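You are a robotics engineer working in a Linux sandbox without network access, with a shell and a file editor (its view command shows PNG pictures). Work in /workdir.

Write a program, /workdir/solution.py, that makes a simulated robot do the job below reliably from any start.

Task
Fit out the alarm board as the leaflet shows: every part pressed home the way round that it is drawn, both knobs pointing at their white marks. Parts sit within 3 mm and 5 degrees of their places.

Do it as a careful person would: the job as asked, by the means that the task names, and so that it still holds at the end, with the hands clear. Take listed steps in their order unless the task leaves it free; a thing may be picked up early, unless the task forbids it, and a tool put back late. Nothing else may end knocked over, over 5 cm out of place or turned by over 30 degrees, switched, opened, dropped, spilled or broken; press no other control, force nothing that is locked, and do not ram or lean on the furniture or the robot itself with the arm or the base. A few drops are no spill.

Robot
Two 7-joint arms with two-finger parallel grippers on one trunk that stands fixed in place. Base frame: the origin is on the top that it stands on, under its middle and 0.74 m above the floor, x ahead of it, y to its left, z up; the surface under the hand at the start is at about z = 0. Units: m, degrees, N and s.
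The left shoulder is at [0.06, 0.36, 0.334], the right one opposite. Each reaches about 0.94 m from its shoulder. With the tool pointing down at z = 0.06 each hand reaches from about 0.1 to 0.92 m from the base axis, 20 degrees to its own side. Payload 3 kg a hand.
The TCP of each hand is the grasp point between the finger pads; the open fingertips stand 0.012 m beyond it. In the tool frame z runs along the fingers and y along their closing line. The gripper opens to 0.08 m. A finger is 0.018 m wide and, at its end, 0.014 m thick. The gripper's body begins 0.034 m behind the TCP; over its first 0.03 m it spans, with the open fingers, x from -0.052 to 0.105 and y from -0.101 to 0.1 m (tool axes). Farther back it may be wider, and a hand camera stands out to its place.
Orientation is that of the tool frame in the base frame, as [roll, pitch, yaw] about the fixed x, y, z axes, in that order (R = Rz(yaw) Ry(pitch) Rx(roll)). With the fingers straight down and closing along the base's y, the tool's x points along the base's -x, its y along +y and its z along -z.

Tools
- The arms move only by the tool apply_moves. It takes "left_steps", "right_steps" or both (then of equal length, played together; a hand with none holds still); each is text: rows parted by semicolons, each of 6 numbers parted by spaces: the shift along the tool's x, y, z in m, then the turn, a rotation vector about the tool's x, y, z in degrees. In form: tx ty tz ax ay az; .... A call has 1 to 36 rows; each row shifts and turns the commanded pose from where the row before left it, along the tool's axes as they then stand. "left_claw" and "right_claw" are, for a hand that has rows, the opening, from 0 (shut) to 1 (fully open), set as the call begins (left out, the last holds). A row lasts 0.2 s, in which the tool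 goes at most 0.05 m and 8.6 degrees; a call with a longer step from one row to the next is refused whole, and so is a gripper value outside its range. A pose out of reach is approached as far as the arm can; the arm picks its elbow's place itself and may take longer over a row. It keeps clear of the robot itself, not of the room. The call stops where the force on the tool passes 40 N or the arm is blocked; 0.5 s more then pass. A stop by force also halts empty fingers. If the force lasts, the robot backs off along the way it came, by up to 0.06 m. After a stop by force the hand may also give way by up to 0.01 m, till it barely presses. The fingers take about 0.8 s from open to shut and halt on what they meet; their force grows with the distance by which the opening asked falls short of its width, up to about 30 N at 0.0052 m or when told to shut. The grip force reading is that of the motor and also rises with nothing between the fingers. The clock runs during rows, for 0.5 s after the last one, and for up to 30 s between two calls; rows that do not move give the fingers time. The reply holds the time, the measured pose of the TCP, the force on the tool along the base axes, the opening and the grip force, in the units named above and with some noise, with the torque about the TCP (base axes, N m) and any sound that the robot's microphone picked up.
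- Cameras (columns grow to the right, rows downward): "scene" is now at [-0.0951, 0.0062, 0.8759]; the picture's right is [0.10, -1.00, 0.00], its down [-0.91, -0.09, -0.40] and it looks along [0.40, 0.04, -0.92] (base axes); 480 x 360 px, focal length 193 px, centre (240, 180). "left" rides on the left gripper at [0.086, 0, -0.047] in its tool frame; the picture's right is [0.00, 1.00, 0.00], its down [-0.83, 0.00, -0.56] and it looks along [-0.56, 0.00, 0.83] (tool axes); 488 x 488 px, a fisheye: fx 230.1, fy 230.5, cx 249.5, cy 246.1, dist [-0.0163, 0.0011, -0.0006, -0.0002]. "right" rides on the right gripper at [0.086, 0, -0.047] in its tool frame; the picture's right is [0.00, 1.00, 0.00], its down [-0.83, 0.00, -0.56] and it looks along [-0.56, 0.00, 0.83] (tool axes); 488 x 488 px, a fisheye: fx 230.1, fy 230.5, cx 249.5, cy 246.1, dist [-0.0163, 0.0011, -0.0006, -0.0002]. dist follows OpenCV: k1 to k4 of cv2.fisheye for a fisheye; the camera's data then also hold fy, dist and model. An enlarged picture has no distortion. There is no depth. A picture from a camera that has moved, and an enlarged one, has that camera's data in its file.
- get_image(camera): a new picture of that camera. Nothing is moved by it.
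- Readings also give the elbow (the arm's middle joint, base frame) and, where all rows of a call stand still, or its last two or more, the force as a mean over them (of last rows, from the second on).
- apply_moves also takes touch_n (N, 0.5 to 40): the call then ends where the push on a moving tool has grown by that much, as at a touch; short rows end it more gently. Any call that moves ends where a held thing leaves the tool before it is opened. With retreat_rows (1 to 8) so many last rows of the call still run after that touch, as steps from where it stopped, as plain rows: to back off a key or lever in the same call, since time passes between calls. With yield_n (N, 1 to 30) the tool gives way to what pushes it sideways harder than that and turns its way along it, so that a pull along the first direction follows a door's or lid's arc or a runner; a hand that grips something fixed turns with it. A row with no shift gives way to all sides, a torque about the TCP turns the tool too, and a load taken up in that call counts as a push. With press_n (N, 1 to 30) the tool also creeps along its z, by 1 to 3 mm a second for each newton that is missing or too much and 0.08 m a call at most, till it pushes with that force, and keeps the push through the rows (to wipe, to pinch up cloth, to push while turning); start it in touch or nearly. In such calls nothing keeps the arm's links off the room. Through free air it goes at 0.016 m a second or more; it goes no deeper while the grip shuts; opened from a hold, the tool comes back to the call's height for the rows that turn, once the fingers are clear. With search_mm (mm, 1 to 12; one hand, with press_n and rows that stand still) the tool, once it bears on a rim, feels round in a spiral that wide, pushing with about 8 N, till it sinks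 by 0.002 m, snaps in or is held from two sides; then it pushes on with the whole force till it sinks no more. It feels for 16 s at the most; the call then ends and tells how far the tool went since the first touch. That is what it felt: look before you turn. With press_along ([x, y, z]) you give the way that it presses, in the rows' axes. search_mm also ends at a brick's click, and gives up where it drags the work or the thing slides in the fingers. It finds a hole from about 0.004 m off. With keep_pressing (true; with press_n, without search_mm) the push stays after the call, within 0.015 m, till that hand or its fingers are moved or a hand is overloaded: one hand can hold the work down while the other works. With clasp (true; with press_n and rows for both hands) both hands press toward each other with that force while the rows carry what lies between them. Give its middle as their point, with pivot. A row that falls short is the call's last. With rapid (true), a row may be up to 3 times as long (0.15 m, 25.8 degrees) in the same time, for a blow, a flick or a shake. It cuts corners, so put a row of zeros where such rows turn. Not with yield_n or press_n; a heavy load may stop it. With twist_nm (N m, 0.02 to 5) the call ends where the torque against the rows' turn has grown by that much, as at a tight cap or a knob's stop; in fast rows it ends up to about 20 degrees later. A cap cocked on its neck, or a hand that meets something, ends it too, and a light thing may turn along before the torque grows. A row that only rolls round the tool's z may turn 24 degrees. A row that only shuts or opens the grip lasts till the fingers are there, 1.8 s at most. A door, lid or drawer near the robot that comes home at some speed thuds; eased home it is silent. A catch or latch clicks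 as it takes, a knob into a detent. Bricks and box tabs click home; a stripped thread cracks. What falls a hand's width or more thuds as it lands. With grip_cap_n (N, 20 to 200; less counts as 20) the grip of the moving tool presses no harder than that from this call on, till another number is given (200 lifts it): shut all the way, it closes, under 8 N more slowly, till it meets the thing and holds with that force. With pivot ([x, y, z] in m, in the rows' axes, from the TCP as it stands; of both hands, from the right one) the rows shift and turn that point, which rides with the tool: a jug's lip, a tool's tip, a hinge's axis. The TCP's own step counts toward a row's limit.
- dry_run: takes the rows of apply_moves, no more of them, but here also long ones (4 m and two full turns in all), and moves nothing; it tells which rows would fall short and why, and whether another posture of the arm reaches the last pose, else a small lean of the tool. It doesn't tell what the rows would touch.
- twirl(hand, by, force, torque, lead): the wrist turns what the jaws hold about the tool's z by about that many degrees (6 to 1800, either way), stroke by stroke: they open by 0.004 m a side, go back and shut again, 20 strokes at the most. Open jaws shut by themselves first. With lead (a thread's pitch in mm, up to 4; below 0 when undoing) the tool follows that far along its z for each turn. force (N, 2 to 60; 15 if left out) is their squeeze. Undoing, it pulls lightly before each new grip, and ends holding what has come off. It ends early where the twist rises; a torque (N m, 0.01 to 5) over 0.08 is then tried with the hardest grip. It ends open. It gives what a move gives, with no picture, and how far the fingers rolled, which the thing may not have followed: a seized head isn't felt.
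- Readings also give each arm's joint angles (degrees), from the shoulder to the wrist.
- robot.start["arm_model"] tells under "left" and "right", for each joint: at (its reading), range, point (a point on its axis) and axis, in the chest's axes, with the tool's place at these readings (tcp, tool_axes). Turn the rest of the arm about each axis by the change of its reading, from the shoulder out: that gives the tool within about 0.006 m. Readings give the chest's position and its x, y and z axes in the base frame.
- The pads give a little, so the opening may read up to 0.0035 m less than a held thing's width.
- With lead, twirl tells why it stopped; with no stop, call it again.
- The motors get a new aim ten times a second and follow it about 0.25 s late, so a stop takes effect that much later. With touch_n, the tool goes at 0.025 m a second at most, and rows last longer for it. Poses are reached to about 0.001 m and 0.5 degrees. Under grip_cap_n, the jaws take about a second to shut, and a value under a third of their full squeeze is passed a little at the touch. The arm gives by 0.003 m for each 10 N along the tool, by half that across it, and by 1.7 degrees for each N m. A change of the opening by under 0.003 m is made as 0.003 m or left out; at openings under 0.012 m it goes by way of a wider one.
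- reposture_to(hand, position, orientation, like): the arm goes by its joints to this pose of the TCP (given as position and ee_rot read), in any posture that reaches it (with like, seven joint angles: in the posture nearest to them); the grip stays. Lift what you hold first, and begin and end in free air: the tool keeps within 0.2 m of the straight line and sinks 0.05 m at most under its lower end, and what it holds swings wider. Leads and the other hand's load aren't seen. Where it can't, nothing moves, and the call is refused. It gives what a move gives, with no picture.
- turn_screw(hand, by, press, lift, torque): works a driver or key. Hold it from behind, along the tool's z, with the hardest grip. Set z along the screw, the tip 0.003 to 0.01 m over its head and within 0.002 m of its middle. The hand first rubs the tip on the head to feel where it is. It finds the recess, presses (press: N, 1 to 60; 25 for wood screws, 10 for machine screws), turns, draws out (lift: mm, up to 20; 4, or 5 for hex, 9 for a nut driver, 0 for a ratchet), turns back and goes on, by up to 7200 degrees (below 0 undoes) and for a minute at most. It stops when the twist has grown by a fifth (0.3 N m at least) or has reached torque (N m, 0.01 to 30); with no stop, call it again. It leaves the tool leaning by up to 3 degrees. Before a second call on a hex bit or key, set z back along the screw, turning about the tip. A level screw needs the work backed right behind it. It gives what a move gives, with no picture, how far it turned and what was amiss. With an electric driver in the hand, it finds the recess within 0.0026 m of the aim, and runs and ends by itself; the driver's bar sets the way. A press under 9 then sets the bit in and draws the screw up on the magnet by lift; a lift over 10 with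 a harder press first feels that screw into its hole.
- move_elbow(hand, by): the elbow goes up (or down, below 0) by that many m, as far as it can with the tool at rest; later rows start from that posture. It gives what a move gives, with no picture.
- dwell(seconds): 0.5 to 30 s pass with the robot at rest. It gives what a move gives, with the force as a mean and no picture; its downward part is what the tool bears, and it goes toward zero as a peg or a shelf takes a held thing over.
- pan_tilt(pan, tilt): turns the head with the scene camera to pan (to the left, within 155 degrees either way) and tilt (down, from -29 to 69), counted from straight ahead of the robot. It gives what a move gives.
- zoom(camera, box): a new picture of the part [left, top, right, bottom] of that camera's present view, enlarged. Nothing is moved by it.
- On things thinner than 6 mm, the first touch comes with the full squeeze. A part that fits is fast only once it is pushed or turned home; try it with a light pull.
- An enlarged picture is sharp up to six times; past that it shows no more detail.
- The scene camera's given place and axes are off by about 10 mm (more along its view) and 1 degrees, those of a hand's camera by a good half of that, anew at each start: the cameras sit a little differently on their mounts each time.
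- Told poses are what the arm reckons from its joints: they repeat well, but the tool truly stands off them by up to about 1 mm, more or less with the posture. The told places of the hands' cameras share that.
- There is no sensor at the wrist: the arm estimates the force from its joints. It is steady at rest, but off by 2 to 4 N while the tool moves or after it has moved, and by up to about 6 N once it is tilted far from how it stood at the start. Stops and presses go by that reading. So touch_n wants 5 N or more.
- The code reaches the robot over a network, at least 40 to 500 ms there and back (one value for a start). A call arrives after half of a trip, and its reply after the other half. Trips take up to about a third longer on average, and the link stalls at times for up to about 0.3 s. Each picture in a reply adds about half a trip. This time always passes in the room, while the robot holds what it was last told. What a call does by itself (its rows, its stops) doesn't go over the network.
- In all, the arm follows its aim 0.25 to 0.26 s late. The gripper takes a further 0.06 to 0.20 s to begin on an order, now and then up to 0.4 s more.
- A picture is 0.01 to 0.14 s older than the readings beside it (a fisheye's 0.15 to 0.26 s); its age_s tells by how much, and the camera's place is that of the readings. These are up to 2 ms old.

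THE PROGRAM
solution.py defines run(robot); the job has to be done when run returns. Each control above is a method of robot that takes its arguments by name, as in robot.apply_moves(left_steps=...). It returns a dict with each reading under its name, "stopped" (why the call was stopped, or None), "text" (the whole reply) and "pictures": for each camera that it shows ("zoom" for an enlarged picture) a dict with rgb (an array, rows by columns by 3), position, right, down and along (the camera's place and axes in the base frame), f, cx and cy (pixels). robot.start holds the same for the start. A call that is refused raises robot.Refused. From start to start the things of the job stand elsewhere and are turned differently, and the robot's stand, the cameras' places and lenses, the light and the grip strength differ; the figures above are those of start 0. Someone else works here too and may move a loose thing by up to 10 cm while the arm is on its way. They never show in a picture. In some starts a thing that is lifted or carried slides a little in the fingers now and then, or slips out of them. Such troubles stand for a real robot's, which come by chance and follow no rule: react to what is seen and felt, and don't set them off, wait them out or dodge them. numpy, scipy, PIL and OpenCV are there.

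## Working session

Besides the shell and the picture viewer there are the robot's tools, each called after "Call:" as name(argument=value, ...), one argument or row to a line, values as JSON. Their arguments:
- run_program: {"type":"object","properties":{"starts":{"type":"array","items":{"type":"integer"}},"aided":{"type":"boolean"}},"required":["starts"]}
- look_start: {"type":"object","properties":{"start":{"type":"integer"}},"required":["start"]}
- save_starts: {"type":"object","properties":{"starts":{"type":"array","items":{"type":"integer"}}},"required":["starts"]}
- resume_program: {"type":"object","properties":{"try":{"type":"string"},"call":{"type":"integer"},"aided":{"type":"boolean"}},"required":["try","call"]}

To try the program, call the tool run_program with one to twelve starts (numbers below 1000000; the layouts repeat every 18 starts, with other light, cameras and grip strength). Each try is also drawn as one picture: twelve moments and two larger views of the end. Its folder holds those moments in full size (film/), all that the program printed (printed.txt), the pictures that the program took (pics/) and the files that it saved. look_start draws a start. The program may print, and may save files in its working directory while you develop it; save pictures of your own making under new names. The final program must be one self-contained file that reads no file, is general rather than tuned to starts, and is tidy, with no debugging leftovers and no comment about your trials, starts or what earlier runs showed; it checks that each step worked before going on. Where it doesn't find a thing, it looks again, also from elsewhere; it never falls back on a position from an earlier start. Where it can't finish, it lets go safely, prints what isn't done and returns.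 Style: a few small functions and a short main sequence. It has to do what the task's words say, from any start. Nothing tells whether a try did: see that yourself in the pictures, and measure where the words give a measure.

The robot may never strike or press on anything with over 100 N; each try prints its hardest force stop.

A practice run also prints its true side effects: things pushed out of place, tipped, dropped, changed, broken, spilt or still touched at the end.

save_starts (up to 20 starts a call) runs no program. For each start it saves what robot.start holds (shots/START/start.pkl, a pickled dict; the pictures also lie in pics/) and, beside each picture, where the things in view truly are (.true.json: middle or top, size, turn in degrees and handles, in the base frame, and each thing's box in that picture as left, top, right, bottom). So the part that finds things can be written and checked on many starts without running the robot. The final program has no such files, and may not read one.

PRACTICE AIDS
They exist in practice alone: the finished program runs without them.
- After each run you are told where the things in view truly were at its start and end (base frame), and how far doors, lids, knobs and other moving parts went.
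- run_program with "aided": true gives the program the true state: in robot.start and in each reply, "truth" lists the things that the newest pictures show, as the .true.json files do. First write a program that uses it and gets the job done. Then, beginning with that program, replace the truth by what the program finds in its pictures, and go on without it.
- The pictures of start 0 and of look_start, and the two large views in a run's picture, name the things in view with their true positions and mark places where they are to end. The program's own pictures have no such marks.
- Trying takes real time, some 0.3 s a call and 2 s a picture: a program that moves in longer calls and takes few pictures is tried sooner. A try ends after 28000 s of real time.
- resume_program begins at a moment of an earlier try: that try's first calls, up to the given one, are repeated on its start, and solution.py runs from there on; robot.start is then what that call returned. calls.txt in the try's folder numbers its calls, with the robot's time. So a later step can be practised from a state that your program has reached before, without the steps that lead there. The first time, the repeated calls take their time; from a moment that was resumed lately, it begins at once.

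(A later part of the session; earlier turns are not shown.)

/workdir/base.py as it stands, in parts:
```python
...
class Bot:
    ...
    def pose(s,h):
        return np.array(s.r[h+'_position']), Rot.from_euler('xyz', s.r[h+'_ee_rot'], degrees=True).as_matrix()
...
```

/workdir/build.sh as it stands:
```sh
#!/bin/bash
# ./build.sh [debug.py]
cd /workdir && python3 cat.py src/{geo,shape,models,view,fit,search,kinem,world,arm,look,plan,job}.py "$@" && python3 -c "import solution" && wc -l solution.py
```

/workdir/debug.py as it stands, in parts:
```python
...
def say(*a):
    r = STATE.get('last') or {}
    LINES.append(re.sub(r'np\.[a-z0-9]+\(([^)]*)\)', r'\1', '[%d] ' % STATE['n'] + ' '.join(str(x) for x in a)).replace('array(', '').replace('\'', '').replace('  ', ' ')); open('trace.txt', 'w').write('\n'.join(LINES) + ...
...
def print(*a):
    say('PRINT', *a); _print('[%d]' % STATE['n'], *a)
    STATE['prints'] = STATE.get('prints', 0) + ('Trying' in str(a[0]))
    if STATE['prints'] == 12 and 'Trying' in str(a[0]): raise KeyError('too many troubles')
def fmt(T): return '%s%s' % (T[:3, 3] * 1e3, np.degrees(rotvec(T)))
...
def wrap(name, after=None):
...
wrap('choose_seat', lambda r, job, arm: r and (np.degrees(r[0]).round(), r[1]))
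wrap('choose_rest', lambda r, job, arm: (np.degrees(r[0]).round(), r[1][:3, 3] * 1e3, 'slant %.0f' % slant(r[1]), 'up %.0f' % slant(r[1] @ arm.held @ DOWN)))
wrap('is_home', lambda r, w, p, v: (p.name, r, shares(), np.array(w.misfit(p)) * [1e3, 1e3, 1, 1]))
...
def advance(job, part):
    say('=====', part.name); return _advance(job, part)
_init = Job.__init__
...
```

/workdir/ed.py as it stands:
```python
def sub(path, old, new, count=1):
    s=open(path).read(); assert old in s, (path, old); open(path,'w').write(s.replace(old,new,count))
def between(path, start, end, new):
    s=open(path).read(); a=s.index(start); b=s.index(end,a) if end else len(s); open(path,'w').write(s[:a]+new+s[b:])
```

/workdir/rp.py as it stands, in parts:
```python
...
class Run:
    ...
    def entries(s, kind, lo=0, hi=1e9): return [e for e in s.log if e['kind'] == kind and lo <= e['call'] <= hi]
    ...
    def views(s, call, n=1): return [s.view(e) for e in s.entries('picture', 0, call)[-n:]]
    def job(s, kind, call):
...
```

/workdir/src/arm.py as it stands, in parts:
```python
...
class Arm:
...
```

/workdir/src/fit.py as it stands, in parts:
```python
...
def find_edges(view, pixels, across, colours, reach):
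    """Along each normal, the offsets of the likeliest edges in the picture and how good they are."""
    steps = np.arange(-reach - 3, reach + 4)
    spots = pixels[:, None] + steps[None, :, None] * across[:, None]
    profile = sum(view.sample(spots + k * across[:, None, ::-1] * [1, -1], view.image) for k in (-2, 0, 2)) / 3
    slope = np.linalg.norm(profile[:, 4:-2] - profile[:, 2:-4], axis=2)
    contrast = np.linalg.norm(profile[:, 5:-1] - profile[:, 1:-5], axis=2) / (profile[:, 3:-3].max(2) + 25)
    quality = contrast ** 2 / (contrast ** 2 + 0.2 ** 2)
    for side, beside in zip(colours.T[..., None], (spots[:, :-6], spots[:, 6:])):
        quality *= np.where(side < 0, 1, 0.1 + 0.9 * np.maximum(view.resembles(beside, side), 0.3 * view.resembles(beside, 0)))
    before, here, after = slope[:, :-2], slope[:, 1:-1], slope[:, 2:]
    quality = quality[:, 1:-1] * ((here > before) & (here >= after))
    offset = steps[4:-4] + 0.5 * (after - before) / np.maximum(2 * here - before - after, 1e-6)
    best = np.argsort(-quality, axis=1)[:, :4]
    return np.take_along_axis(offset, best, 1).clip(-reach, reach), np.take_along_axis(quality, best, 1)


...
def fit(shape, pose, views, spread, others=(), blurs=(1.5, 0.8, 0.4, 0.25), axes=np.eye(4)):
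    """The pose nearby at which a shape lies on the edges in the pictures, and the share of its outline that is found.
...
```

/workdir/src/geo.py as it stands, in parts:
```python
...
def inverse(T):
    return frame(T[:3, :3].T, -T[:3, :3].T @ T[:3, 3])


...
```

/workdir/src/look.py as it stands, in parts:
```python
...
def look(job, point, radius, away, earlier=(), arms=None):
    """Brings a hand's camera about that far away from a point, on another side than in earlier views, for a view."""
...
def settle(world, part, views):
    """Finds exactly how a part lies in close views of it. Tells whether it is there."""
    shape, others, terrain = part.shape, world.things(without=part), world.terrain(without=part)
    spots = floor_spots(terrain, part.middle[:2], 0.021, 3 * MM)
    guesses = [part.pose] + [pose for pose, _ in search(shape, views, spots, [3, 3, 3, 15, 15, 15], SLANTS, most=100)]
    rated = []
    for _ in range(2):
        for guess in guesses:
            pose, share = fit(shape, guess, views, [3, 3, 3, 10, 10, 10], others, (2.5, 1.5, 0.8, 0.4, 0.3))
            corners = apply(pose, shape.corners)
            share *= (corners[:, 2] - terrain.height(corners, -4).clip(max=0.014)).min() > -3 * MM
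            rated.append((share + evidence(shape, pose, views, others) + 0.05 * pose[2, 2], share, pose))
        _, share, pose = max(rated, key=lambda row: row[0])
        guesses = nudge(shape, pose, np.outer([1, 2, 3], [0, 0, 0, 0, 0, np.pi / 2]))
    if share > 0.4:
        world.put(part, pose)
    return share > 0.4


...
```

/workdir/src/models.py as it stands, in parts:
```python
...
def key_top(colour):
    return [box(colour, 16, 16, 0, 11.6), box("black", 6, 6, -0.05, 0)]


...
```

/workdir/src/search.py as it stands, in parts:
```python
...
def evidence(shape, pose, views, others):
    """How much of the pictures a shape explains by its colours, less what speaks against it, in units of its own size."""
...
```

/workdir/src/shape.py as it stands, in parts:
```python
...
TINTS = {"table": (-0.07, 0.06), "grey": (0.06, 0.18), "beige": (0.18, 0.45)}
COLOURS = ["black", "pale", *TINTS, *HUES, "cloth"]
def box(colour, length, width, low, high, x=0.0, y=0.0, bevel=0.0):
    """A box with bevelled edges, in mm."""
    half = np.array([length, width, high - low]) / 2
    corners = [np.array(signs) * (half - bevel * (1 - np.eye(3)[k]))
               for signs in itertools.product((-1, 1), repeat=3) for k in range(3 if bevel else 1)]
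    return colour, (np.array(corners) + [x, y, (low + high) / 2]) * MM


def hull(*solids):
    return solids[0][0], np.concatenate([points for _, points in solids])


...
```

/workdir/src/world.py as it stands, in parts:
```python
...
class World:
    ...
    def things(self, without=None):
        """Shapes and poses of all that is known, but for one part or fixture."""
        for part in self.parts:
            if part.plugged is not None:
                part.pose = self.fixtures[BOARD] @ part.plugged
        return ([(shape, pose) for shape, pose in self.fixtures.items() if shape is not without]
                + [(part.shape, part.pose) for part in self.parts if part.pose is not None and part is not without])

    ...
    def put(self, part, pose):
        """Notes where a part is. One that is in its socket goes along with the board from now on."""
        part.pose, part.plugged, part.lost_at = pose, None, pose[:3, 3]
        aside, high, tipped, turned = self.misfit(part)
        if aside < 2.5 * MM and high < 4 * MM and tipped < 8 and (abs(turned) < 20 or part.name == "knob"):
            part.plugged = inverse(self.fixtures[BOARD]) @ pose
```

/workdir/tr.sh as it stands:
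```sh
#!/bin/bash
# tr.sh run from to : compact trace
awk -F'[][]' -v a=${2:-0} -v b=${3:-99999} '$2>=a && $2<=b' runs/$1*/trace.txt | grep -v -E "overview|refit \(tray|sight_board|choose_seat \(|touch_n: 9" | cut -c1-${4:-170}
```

View /workdir/tmp/o.png

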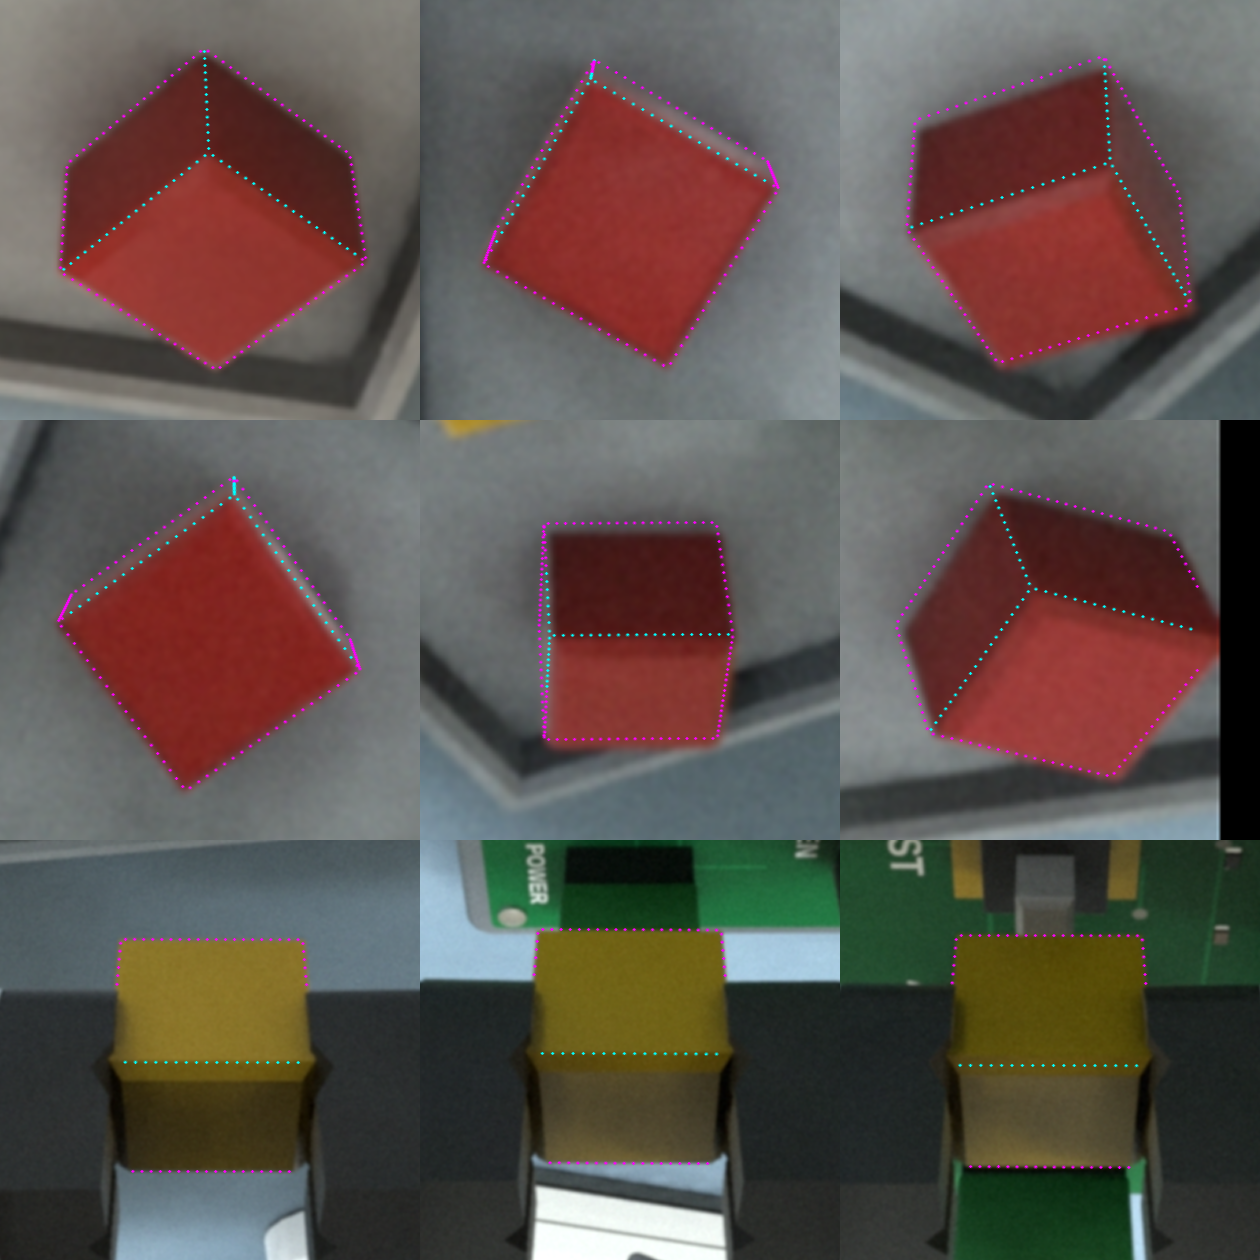

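```bash
cd /workdir && python3 - <<'E'
from ed import *
sub('src/models.py','''    return [box(colour, 16, 16, 0, 11.6), box("black", 6, 6, -0.05, 0)]''','''    return [hull(box(colour, 16, 16, 0, 11), box(colour, 14, 14, 12, 12)), box("black", 6, 6, -0.05, 0)]''')
sub('src/fit.py','''    for side, beside in zip(colours.T[..., None], (spots[:, :-6], spots[:, 6:])):
''','''    colours = np.where(np.isin(colours, [COLOURS.index(tint) for tint in TINTS]), COLOURS.index("pale"), colours)
    for side, beside in zip(colours.T[..., None], (spots[:, :-6], spots[:, 6:])):
''')
E
cat > t20.py <<'E'
from rp import *
import sys
r=Run(RUN)
seen=set()
for e in r.entries('settle',LO,HI):
    call=e['call']
    if call in seen: continue
    seen.add(call)
    j,p=r.job('settle',call); vs=r.views(call,2); ok=settle(j.world,p,vs); o=j.world.things(without=p); 
    print(call,p.name,ok,p.middle*1e3,p.pose[2,:3],'%.2f %.2f'%(fit(p.shape,p.pose,vs,[1]*6,o,(0.3,))[1],evidence(p.shape,p.pose,vs,o)))
E
(echo "RUN,LO,HI='014',0,1240"; cat t20.py) | python3 -
```

```text
83 memory chip True [335.96 282.99  11.25] [0.   0.01 1.  ] 0.89 0.65
124 controller True [327.45 233.91  14.36] [0.01 0.   1.  ] 0.72 0.45
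166 relay True [308.91 364.72  13.49] [-0.06 -1.   -0.01] 0.90 0.88
195 relay True [448.26  80.73  11.98] [0.01 0.01 1.  ] 0.95 0.92
242 siren True [ 323.83 -198.9    16.62] [-0.   -0.01  1.  ] 0.95 1.19
282 siren True [342.19  41.67  26.85] [-0.01  0.    1.  ] 0.88 1.00
323 display True [397.09 256.11  14.24] [ 0.   -0.01  1.  ] 0.85 0.63
364 smoke sensor True [ 390.97 -209.76   17.09] [-0. -0.  1.] 0.82 0.64
405 motion sensor True [ 405.31 -138.51   19.23] [ 0.01 -0.01  1.  ] 0.78 0.75
446 terminal block True [419.14 -80.32   7.85] [1. 0. 0.] 0.86 0.89
473 terminal block True [370.15 -79.97   8.1 ] [ 1.  0. -0.] 0.85 0.90
502 terminal block True [ 270.93 -181.3    17.01] [-0.01  0.    1.  ] 0.86 0.84
547 knob True [209.3  234.32  13.66] [ 0.01 -0.01  1.  ] 0.94 1.24
597 knob True [217.33 -38.21  29.35] [ 0.01 -0.    1.  ] 0.88 1.04
622 knob True [217.34 -38.15  29.42] [ 0. -0.  1.] 0.89 1.06
649 knob True [243.16 283.34  13.29] [-0.01  0.01  1.  ] 0.94 1.31
698 red key True [ 233.75 -318.6    10.67] [ 0.01 -0.01  1.  ] 0.89 1.03
724 red key True [ 233.77 -318.85   11.22] [-0.01  0.01  1.  ] 0.88 1.00
750 red key True [ 233.81 -318.88   11.07] [0.   0.01 1.  ] 0.87 1.00
776 red key True [ 233.78 -318.71   10.89] [-0.02 -0.    1.  ] 0.89 1.00
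923 red key True [281.43 -14.11  26.68] [-0.09  0.49  0.87] 0.51 -0.11
948 red key True [ 233.85 -318.64   11.35] [ 0. -0.  1.] 0.87 1.00
974 red key True [ 233.82 -318.67   11.25] [-0.01  0.01  1.  ] 0.86 1.00
1000 red key True [ 234.06 -318.44   11.53] [ 0.09 -0.    1.  ] 0.88 0.99
1026 red key True [ 233.84 -318.7    11.08] [0. 0. 1.] 0.86 0.99
1173 red key True [293.1  -22.74  26.93] [ 0.21 -0.47  0.86] 0.54 -0.12
1198 yellow key True [ 245.46 -273.77   11.  ] [-0.01  0.02  1.  ] 0.93 1.06
1238 green key True [ 272.71 -306.45   10.9 ] [0.04 0.   1.  ] 0.94 0.90
```

```bash
cd /workdir && python3 - <<'E'
from ed import *
sub('src/look.py','''        _, share, pose = max(rated, key=lambda row: row[0])''','''        rating, share, pose = max(rated, key=lambda row: row[0])''')
sub('src/look.py','''    if share > 0.4:
        world.put(part, pose)
    return share > 0.4''','''    if share < 0.5 or rating < 0.85:
        return False
    world.put(part, pose)
    return True''')
sub('debug.py',"wrap('choose_rest',","""_lu = line_up
def line_up(job, arm, seat, h):
    STATE['home'] = _lu(job, arm, seat, h); return STATE['home']
_press = Arm.press
def _pr(s, f, **k):
    r = _press(s, f, **k)
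    if STATE.get('home') is not None: say('   pressed', r, s.part.name, 'tool-home', fmt(inverse(STATE['home']) @ s.pose), 'F', np.array(STATE['last'][s.side + '_contact_force']) @ s.pose[:3, :3], 'w %.1f' % (s.width * 1e3))
    return r
Arm.press = _pr
wrap('choose_rest',""")
sub('debug.py',"    say('=====', part.name);","    STATE['home'] = None; say('=====', part.name);")
E
./build.sh debug.py; rm -rf runs/014_start0/pics
```

```text
1605 solution.py
```

Call:
run_program(
  starts=[1,2],
  aided=true,
)

```text
start 1: the program ran to its end; ended at 370 s after 225 calls; force stops 0; side effects: al relay is still touched; picture: runs/015_start1/film.png
truly, at the start (base frame, m): alarm board middle [0.312, 0.139, 0.016], turned 96.0 degrees; memory chip middle [0.29, 0.384, 0.011], turned 98.0 degrees; controller module middle [0.355, 0.338, 0.014], turned -90.0 degrees; blue relay middle [0.29, 0.446, 0.014], turned -145.0 degrees; round siren middle [0.309, -0.101, 0.017], turned -121.0 degrees; display module middle [0.425, 0.36, 0.014], turned -90.0 degrees; motion sensor middle [0.393, -0.034, 0.019], turned 14.0 degrees; smoke sensor middle [0.425, -0.155, 0.018], turned -90.0 degrees; green terminal block middle [0.394, -0.092, 0.013], turned 162.0 degrees; pointer knob middle [0.24, 0.486, 0.013], turned 114.0 degrees; pointer knob middle [0.267, 0.316, 0.013], turned -4.0 degrees; red key top middle [0.275, -0.063, 0.011], turned -162.0 degrees; yellow key top middle [0.23, -0.202, 0.011], turned 112.0 degrees; green key top middle [0.201, -0.144, 0.006], turned 116.0 degrees; alarm leaflet middle [0.623, 0.052, 0.133], turned -89.0 degrees; beige parts tray middle [0.355, 0.39, 0.007], turned -90.0 degrees
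truly, at the end (base frame, m): alarm board middle [0.311, 0.139, 0.016], turned 96.0 degrees; memory chip middle [0.315, 0.127, 0.021], turned 95.0 degrees; controller module middle [0.32, 0.071, 0.023], turned 96.0 degrees; blue relay middle [0.316, 0.313, 0.094], turned -168.0 degrees; round siren middle [0.309, -0.101, 0.017], turned -121.0 degrees; display module middle [0.425, 0.36, 0.014], turned -90.0 degrees; motion sensor middle [0.393, -0.034, 0.019], turned 14.0 degrees; smoke sensor middle [0.425, -0.155, 0.018], turned -90.0 degrees; green terminal block middle [0.394, -0.092, 0.013], turned 162.0 degrees; pointer knob middle [0.24, 0.486, 0.013], turned 114.0 degrees; pointer knob middle [0.267, 0.316, 0.013], turned -4.0 degrees; red key top middle [0.275, -0.063, 0.011], turned -162.0 degrees; yellow key top middle [0.23, -0.202, 0.011], turned 112.0 degrees; green key top middle [0.201, -0.144, 0.006], turned 116.0 degrees; beige parts tray middle [0.355, 0.39, 0.007], turned -90.0 degrees; orange t-shirt middle [0.375, 0.666, 0.007], its own corners (two of the hem, then the upper outer ends) [[0.237, 0.534, 0.011], [0.512, 0.533, 0.011], [0.422, 0.642, 0.005], [0.328, 0.644, 0.005]], the middle of its top edge [0.375, 0.555, 0.006], 44% lying open
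[188] Trying again: the left arm found no way
[192] Trying again: the left arm found no way
[193] Trying again: the left arm found no way
[194] Trying again: the left arm found no way
[199] Trying again: the left arm found no way
[202] Trying again: the left arm found no way
[206] Trying again: the left arm found no way
[209] Trying again: the left arm found no way
[212] Trying again: the left arm found no way
[215] Trying again: the left arm found no way
[220] Trying again: the left arm found no way
[225] Trying again: the left arm found no way
solution.py", line 1491, in run
    part.done = persist(job, 10, advance, part)
                ~~~~~~~^^^^^^^^^^^^^^^^^^^^^^^^
  File "solution.py", line 1472, in persist
    print("Trying again:", trouble)
    ~~~~~^^^^^^^^^^^^^^^^^^^^^^^^^^
  File "solution.py", line 1510, in print
    if STATE['prints'] == 12 and 'Trying' in str(a[0]): raise KeyError('too many troubles')
                                                        ^^^^^^^^^^^^^^^^^^^^^^^^^^^^^^^^^^^
KeyError: 'too many troubles'

calls 225 clock 369.0 real 392 cpu 72

start 2: the program ran to its end; ended at 1732 s after 1115 calls; force stops 1, the hardest at 40 N; side effects: none; picture: runs/015_start2/film.png
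truly, at the start (base frame, m): alarm board middle [0.335, -0.08, 0.016], turned -88.0 degrees; memory chip middle [0.297, 0.149, 0.011], turned -163.0 degrees; controller module middle [0.469, 0.269, 0.013], turned 146.0 degrees; blue relay middle [0.315, 0.07, 0.012], turned -15.0 degrees; round siren middle [0.321, -0.275, 0.017], turned -113.0 degrees; display module middle [0.425, 0.16, 0.014], turned -90.0 degrees; motion sensor middle [0.407, -0.275, 0.019], turned 0.0 degrees; smoke sensor middle [0.425, -0.355, 0.018], turned -90.0 degrees; green terminal block middle [0.407, -0.315, 0.013], turned -68.0 degrees; red key top middle [0.177, -0.338, 0.006], turned 76.0 degrees; yellow key top middle [0.252, -0.367, 0.011], turned -59.0 degrees; green key top middle [0.285, -0.275, 0.011], turned -90.0 degrees; alarm leaflet middle [0.62, -0.063, 0.133], turned -91.0 degrees; yellow duster middle [0.328, -0.593, 0.016], its own corners [[0.415, -0.551, 0.001], [0.434, -0.631, 0.013], [0.223, -0.604, 0.001], [0.283, -0.521, 0.002]], 30% lying open; grey parts tray middle [0.355, -0.33, 0.007], turned -90.0 degrees; beige parts tray middle [0.355, 0.19, 0.007], turned -90.0 degrees
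truly, at the end (base frame, m): alarm board middle [0.279, -0.064, 0.016], turned -87.0 degrees; memory chip middle [0.277, -0.052, 0.021], turned -87.0 degrees; controller module middle [0.273, 0.004, 0.023], turned -87.0 degrees; blue relay middle [0.279, -0.097, 0.027], turned 93.0 degrees; round siren middle [0.281, -0.138, 0.027], turned -176.0 degrees; display module middle [0.32, -0.009, 0.024], turned -87.0 degrees; motion sensor middle [0.326, -0.085, 0.029], turned -86.0 degrees; smoke sensor middle [0.329, -0.135, 0.027], turned -87.0 degrees; green terminal block middle [0.238, -0.152, 0.027], turned -87.0 degrees; pointer knob middle [0.231, -0.026, 0.029], turned -86.0 degrees; pointer knob middle [0.229, 0.012, 0.029], turned -87.0 degrees; red key top middle [0.177, -0.338, 0.006], turned 76.0 degrees; yellow key top middle [0.235, -0.09, 0.025], turned 3.0 degrees; green key top middle [0.236, -0.12, 0.025], turned 4.0 degrees
[33] Trying again: the board is not seen well
[685] Trying again: the left arm found no way
[718] Trying again: the left arm found no way
[752] Trying again: the left arm found no way
[785] Trying again: the left arm found no way
[818] Trying again: the left arm found no way
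[851] Trying again: the left arm found no way
[884] Trying again: the left arm found no way
[917] Trying again: the left arm found no way
[950] Trying again: the left arm found no way
[983] Trying again: the left arm found no way
[1115] Not done: red key
calls 1115 clock 1731.6 real 1637 cpu 215
```

```bash
cd /workdir; ./tr.sh 015_start1 150 200 220| grep -v -E "refit"; echo; ./tr.sh 015_start2 0 60 | head -30;  grep sight_board runs/015_start2/trace.txt | head -12; ./tr.sh 015_start2 660 720 220
```

```text
[150]  pressed True controller tool-home [ 1.7 0.5 -0.3][ 0. -0.1 0.1] F [ -1.5 -0.4 -10.9] w 17.7
[154] is_home (controller, np.True_, [57], [0.1, 0.5, 0.3, 0.3])) 0s
[154] ===== relay
[171] settle (relay, True, [86, 86, 86, 73, 40, 69, 86, 69], [290.5, 446.4, 13.6]), up, [0.0, 1.0, -0.01], yaw -145.4) 1s
[171] choose_grasp (left, q, [ -68.,  19.,  7., 159., -124., -26.,  8.]), tip, [ 0. , 1.3, 16.7]), in-part 64, world 27, w 22.0) 0s
[179] take_hold ([91], width 20.9) 1s
[182] check_hold ([78, 78, 82], [-2.3 0.2 1.3][2.5 8. 4.4], w 20.9) 0s
[182] choose_seat None 0s
[182] choose_rest ([ 65., 13.,  9., 154., -29., 68.,  1.]), [187.1, 168.5, 24.5]), slant 56, up 0) 1s
[185]  REFUSED reposture_to it found no way there; nothing moved [0.18233030635003822, 0.16948900851657955, 0.10930775611783267]
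[187]  REFUSED reposture_to it found no way there; nothing moved [0.40667533463158256, 0.10053959881980451, 0.19499302836241983]
[188]  REFUSED reposture_to it found no way there; nothing moved [0.3140252433499236, 0.3119563862626675, 0.3392497414488659]
[188] PRINT Trying again: the left arm found no way
[188] choose_rest ([ 70., 15.,  6., 151., -27., 70., -0.]), [187.1, 148.5, 24.5]), slant 56, up 0) 1s
[190]  REFUSED reposture_to it found no way there; nothing moved [0.41262269895471104, 0.09111052655924168, 0.20768485318433916]
[191]  REFUSED reposture_to it found no way there; nothing moved [0.3135242266029646, 0.31173248117548097, 0.3392499568893639]
[192]  REFUSED reposture_to it found no way there; nothing moved [0.3135242266029646, 0.31173248117548097, 0.3392499568893639]
[192] PRINT Trying again: the left arm found no way
[192] choose_rest ([ 67., 11.,  7., 157., -29., 67.,  1.]), [187.1, 188.5, 24.5]), slant 56, up 0) 1s
[193]  REFUSED reposture_to it found no way there; nothing moved [0.31352422661362217, 0.31173248117301844, 0.33925008730982553]
[193] PRINT Trying again: the left arm found no way
[193] choose_rest ([ 69., 10.,  4., 161., -30., 65.,  1.]), [187.1, 208.5, 24.5]), slant 56, up 0) 1s
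[194]  REFUSED reposture_to it found no way there; nothing moved [0.31352422663854207, 0.3117324811672588, 0.339250392261964]
[194] PRINT Trying again: the left arm found no way
[194] choose_rest ([ 62., 13.,  6., 154., -13., 69.,  4.]), [172. , 188.3, 24.5]), slant 56, up 0) 1s
[196]  REFUSED reposture_to it found no way there; nothing moved [0.42467888535199827, 0.11159180636882671, 0.2081302088486935]
[198]  REFUSED reposture_to it found no way there; nothing moved [0.4249756655861393, 0.11193134956215411, 0.20832081742473563]
[199]  REFUSED reposture_to it found no way there; nothing moved [0.3138460471425976, 0.3120189920463246, 0.3392507884344258]
[199] PRINT Trying again: the left arm found no way
[199] choose_rest ([ 60., 11.,  6., 157., -15., 68.,  4.]), [172. , 208.3, 24.5]), slant 56, up 0) 1s

[33] calibrate_hand TROUBLE the board is not seen well
[33] PRINT Trying again: the board is not seen well
[17] sight_board ([82, 82, 31], [-16.9 -13.5  1.7][0.7 0. 0.1]) 1s
[20] sight_board ([15, 22, 12], False) 1s
[24] sight_board ([20, 84, 15], [-13.1 -54.7  0.1][-0.2 0.  0.2]) 1s
[28] sight_board ([20, 29, 18], False) 1s
[33] sight_board ([24, 12, 18], False) 1s
[47] sight_board ([19, 85, 16], [-33.9 -62.6 -0.2][0.1 0.2 0.1]) 1s
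[50] sight_board ([88, 88, 13], [ 1.5 2.1 -0.2][ 0.1 -0.  0. ]) 1s
[54] sight_board ([84, 84, 36], [-0.1 -0.8 0.1][-0.3 0.1 -0. ]) 1s
[58] sight_board ([79, 79, 31], [ 0.1 0.1 -0.3][-0.1 -0.1 0. ]) 1s
[64] sight_board ([90, 90, 33], [0. 0.2 0.2][0.1 0. 0. ]) 1s
[73] sight_board ([70, 70, 33], [-8.2 2.3 -8.5][0.2 0. 0.5]) 1s
[77] sight_board ([85, 85, 30], [7.7 6.1 0.6][ 0. -0.3 0.1]) 1s
[662] refit (board, [92], [278.3 -63.5  0.5][ -0.1 -0.1 -86.5]) 0s
[662] settle (knob, True, [90, 57, 68, 44, 51, 66, 66, 65], [230. , -26.4, 29.7]), up, [-0.01, 0.01, 1.0], yaw -88.0) 1s
[662] refit (board, [89], [278.3 -63.5  0.5][ -0.1 -0.1 -86.5]) 0s
[662] is_home (knob, np.True_, [90], [ 0. , -0.2, 0.7, -1.6])) 0s
[662] ===== red key
[679] settle (red key, True, [95, 94, 94, 94, 94, 94, 94, 94], [ 176.6, -337.4,  5.8]), up, [0.01, 0.01, 1.0], yaw -103.8) 1s
[679] choose_grasp (left, q, [ 49.,  64.,  39.,  71., -11.,  67., -115.]), tip, [0., 0., 6.]), in-part 28, world 28, w 16.0) 0s
[682]  REFUSED reposture_to it found no way there; nothing moved [0.1821078015380425, -0.3379537489836274, 0.07144825793831144]
[683]  REFUSED reposture_to it found no way there; nothing moved [0.1821078015380425, -0.3379537489836274, 0.07144825793831144]
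[685]  REFUSED reposture_to it found no way there; nothing moved [0.18206063224191044, -0.3379597040748096, 0.10147979743908592]
[685] take_hold TROUBLE the left arm found no way
[685] PRINT Trying again: the left arm found no way
[700] refit (board, [92], [278.2 -63.7 -0. ][ -0.  -0. -86.5]) 0s
[700] find_parts ([], red[ 177 -338  7] yel[ 253 -367  11] gre[ 285 -275  12]) 2s
[700] ===== red key
[712] settle (red key, True, [95, 95, 95, 95, 95, 95, 95, 95], [ 176.6, -337.4,  6. ]), up, [-0.01, 0.0, 1.0], yaw -103.8) 1s
[712] choose_grasp (left, q, [ 48.,  67.,  43.,  68., -17.,  70., -112.]), tip, [0., 0., 6.]), in-part 28, world 28, w 16.0) 0s
[715]  REFUSED reposture_to it found no way there; nothing moved [0.18177099612797737, -0.33951993041938866, 0.07164487378264794]
[716]  REFUSED reposture_to it found no way there; nothing moved [0.18177099612797737, -0.33951993041938866, 0.07164487378264794]
[718]  REFUSED reposture_to it found no way there; nothing moved [0.18172024557558064, -0.33952695573517666, 0.10167826834836491]
[718] take_hold TROUBLE the left arm found no way
[718] PRINT Trying again: the left arm found no way
```

```bash
cd /workdir && for s in 1 2; do ./tr.sh 015_start$s 0 1200 150 | grep -E "pressed|is_home|press_n|stop|refit \(board, .*False|arrive"; done; tail -1 runs/015_start2/trace.txt
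```

```text
[108]  apply_moves {touch_n: 6} z 40.5 F [-1.2, 1.2, 2.7] stopped in row 9 (right hand): the force on the tool changed by as much as was asked; the co
[109]  apply_moves {press_n: 25} z 34.5 F [-3.4, -4.4, 26.0] snap 
[110]  pressed True memory chip tool-home [ 1.9 -0. -0.1][ 0.1 -0.  0.3] F [ 0.5  0.1 -11.1] w 12.6
[114] is_home (memory chip, np.True_, [90], [ 0.2, 0.1, 2.1, -0.6])) 0s
[148]  apply_moves {touch_n: 6} z 42.9 F [0.8, 0.9, 2.4] stopped in row 7 (right hand): the force on the tool changed by as much as was asked; the com
[149]  apply_moves {press_n: 25} z 36.0 F [-0.4, -1.6, 26.6] snap 
[150]  pressed True controller tool-home [ 1.7 0.5 -0.3][ 0. -0.1 0.1] F [ -1.5 -0.4 -10.9] w 17.7
[154] is_home (controller, np.True_, [57], [0.1, 0.5, 0.3, 0.3])) 0s
[142]  apply_moves {touch_n: 6} z 41.3 F [0.3, -1.0, 4.4] stopped in row 8 (right hand): the force on the tool changed by as much as was asked; the co
[143]  apply_moves {press_n: 25} z 34.4 F [-1.1, -2.1, 23.6] snap 
[144]  pressed True memory chip tool-home [ 0.7 -0.9 0.2][ 0.1 0.1 -0.1] F [ 0.5 -1.5 -6.6] w 12.8
[148] is_home (memory chip, np.True_, [93], [ 0.1, -0.3, 0.6, 0.2])) 0s
[184]  apply_moves {touch_n: 6} z 42.5 F [0.7, 0.6, 2.0] stopped in row 7 (right hand): the force on the tool changed by as much as was asked; the com
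[185]  apply_moves {press_n: 25} z 42.0 F [0.1, 1.5, 3.0] stopped in row 4 (right hand): the force on the tool passed its limit at 40 N (the readings 
[185]  pressed False controller tool-home [ 0.9 -1.1 -7.2][ 0.4 -1.1 -0.3] F [-1.6 -0.2 -3. ] w 17.6
[186]  apply_moves {press_n: 25, search_mm: 3} z 35.5 F [-1.4, -0.4, 2.5] snap stopped in row 10 (right hand): it sank and bears again, or is held fro
[186]  pressed True controller tool-home [ 1.4 -0.6 -0.7][ 0.7 -0.3 0.9] F [ 0.3 1.4 -2.5] w 17.6
[190] is_home (controller, np.True_, [50], [ 0.3, 0.3, 1.8, -0. ])) 0s
[278]  apply_moves {touch_n: 6} z 46.6 F [-0.1, 0.8, 2.5] stopped in row 7 (right hand): the force on the tool changed by as much as was asked; the co
[279]  apply_moves {press_n: 25} z 40.0 F [-0.4, -2.4, 27.1] snap 
[280]  pressed True relay tool-home [ 0.3 -0.5 0. ][-0.1 0.1 -0.2] F [ 1.  1.8 -6. ] w 16.0
[284] is_home (relay, np.True_, [90], [0.1, 0.3, 0.8, 0.2])) 0s
[323]  apply_moves {touch_n: 6} z 43.6 F [0.0, 0.2, 1.0] stopped in row 7 (left hand): the force on the tool changed by as much as was asked; the comm
[324]  apply_moves {press_n: 25} z 36.8 F [-0.8, 0.7, 10.5] snap 
[325]  pressed True siren tool-home [0.8 0.3 0.1][-0.5 -0.2 0.2] F [-1.7 -0.7 -5.5] w 22.0
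[329] is_home (siren, True, [91], [0.1, 0.1, 0.4, 0. ])) 0s
[363]  apply_moves {touch_n: 6} z 44.5 F [0.2, -0.8, 2.0] stopped in row 7 (left hand): the force on the tool changed by as much as was asked; the com
[364]  apply_moves {press_n: 25} z 43.1 F [-3.9, 5.2, 26.4] 
[365]  pressed False display tool-home [0.8 0.1 0.1][-0.1 -0.  0. ] F [-1.8 -0.  6. ] w 24.0
[366]  apply_moves {press_n: 25, search_mm: 3} z 37.8 F [-1.7, 0.1, -1.9] stopped in row 10 (left hand): it sank and bears again, or is held from two 
[366]  pressed False display tool-home [3.5 1.2 0.1][-0.3 -0. -0.6] F [ 0.2 -1.7 1.9] w 23.6
[370] is_home (display, False, [88], [ 0.2, -0. , 0.4, 0. ])) 0s
[379] is_home (display, False, [87], [0.5, 0.1, 1.7, 0. ])) 0s
[388]  apply_moves {press_n: 30} z 37.3 F [-5.0, 4.9, 31.0] 
[393] is_home (display, np.True_, [90], [ 0.6, 0.7, 1. , -0. ])) 0s
[434]  apply_moves {touch_n: 6} z 44.4 F [0.1, -1.4, 1.8] stopped in row 6 (right hand): the force on the tool changed by as much as was asked; the co
[435]  apply_moves {press_n: 25} z 43.6 F [-2.8, -1.7, 25.1] 
[436]  pressed False smoke sensor tool-home [ 0.3 -1.3 -5.9][ 0. -0.1 0.1] F [ 0.7 1.5 -8.8] w 18.4
[437]  apply_moves {press_n: 25, search_mm: 3} z 37.5 F [-0.5, 0.4, 0.6] snap stopped in row 10 (right hand): it sank and bears again, or is held from
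[437]  pressed True smoke sensor tool-home [ 1.2 -0.3 0. ][ 0. -0.2 0.1] F [-0.3 0.6 -0.6] w 18.4
[441] is_home (smoke sensor, np.True_, [87], [ 0.1, 0.2, 0.4, -0.3])) 0s
[457]  arrive off [-1.6 -0.9 -1.6][-0. -0.2 -0.1] [ 15. 15. -1. 164. -0. -2. -46.]
[474]  apply_moves {touch_n: 6} z 44.5 F [1.7, -0.4, 1.9] stopped in row 11 (right hand): the force on the tool changed by as much as was asked; the c
[475]  apply_moves {press_n: 25} z 43.0 F [-1.7, -2.7, 26.1] snap 
[476]  pressed True motion sensor tool-home [-1.2 0.  0.8][ 0.3 -0.1 -0.1] F [-0.5 -1.8 -8.4] w 20.0
[480] is_home (motion sensor, np.True_, [86], [0.5, 0.1, 1.9, 0.7])) 0s
[558]  apply_moves {touch_n: 6} z 45.7 F [-0.1, -1.5, 1.3] stopped in row 11 (left hand): the force on the tool changed by as much as was asked; the c
[559]  apply_moves {press_n: 25} z 44.4 F [-3.9, 6.5, 27.0] snap 
[560]  pressed True terminal block tool-home [ 0.4 -0.9 -0. ][ 0. -0.1 0.2] F [ -3.3  1.9 -12.3] w 20.8
[564] is_home (terminal block, np.True_, [86], [ 0. , 0.1, 0.2, -0.3])) 0s
[603]  apply_moves {touch_n: 6} z 46.3 F [0.2, -0.9, 1.0] stopped in row 4 (right hand): the force on the tool changed by as much as was asked; the co
[604]  apply_moves {press_n: 25} z 36.9 F [-3.1, -6.0, 25.7] snap 
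[605]  pressed True knob tool-home [ 1.7 -0.2 -0.4][ 0.2 -0.1 0.3] F [ 2.7 -0.7 -9.7] w 19.2
[609] is_home (knob, np.True_, [90], [ 0.1, -0.1, 1. , 0.3])) 0s
[647]  apply_moves {touch_n: 6} z 46.6 F [-0.2, -2.8, -0.2] stopped in row 4 (right hand): the force on the tool changed by as much as was asked; the 
[648]  apply_moves {press_n: 25} z 37.3 F [-1.7, -3.6, 27.4] snap 
[649]  pressed True knob tool-home [ 1.4 -1.1 -0.2][-0. -0.2 -0.1] F [-0.9 2.3 -5.6] w 19.2
[653] is_home (knob, np.False_, [91], [ 0.1, -0.1, 0.3, -2.5])) 0s
[662] is_home (knob, np.True_, [90], [ 0. , -0.2, 0.7, -1.6])) 0s
[1034]  apply_moves {press_n: 25} z 34.9 F [-1.3, 3.9, 26.0] snap 
[1035]  pressed True yellow key tool-home [0.3 0.8 0.9][-0.3 -0.1 0.4] F [ 2.8 -0.7 -11.2] w 15.2
[1039] is_home (yellow key, np.True_, [95], [ 0.1, -0.2, 0.4, -0.7])) 0s
[1072]  apply_moves {touch_n: 6} z 39.4 F [-0.5, 0.8, 0.8] stopped in row 10 (left hand): the force on the tool changed by as much as was asked; the c
[1073]  apply_moves {press_n: 25} z 34.2 F [-2.9, 7.7, 26.8] snap 
[1074]  pressed True green key tool-home [0.1 0.1 1.5][ 0.7 -0.1 -0.3] F [ 3.1 -3.8 -11.5] w 15.2
[1078] is_home (green key, np.True_, [97], [ 0.1, -0.2, 0.3, 0.2])) 0s
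[1087] is_home (knob, np.True_, [89], [ 0.1, 0. , 0.1, -0.5])) 0s
[1097] is_home (knob, np.False_, [90], [ 0.1, -0.1, 0.6, -4.2])) 0s
[1111] is_home (knob, np.True_, [90], [0.3, 0.3, 0.2, 0.8])) 0s
[1115] truth [(blue rel, [33, -2, 27], -180.0), (round si, [74, -2, 27], -89.0), (red key , [268, -116, 6], 163.0), (yellow k, [24, -45, 25], 90.0), (green ke, [54, -46, 25], 91.0)]
```

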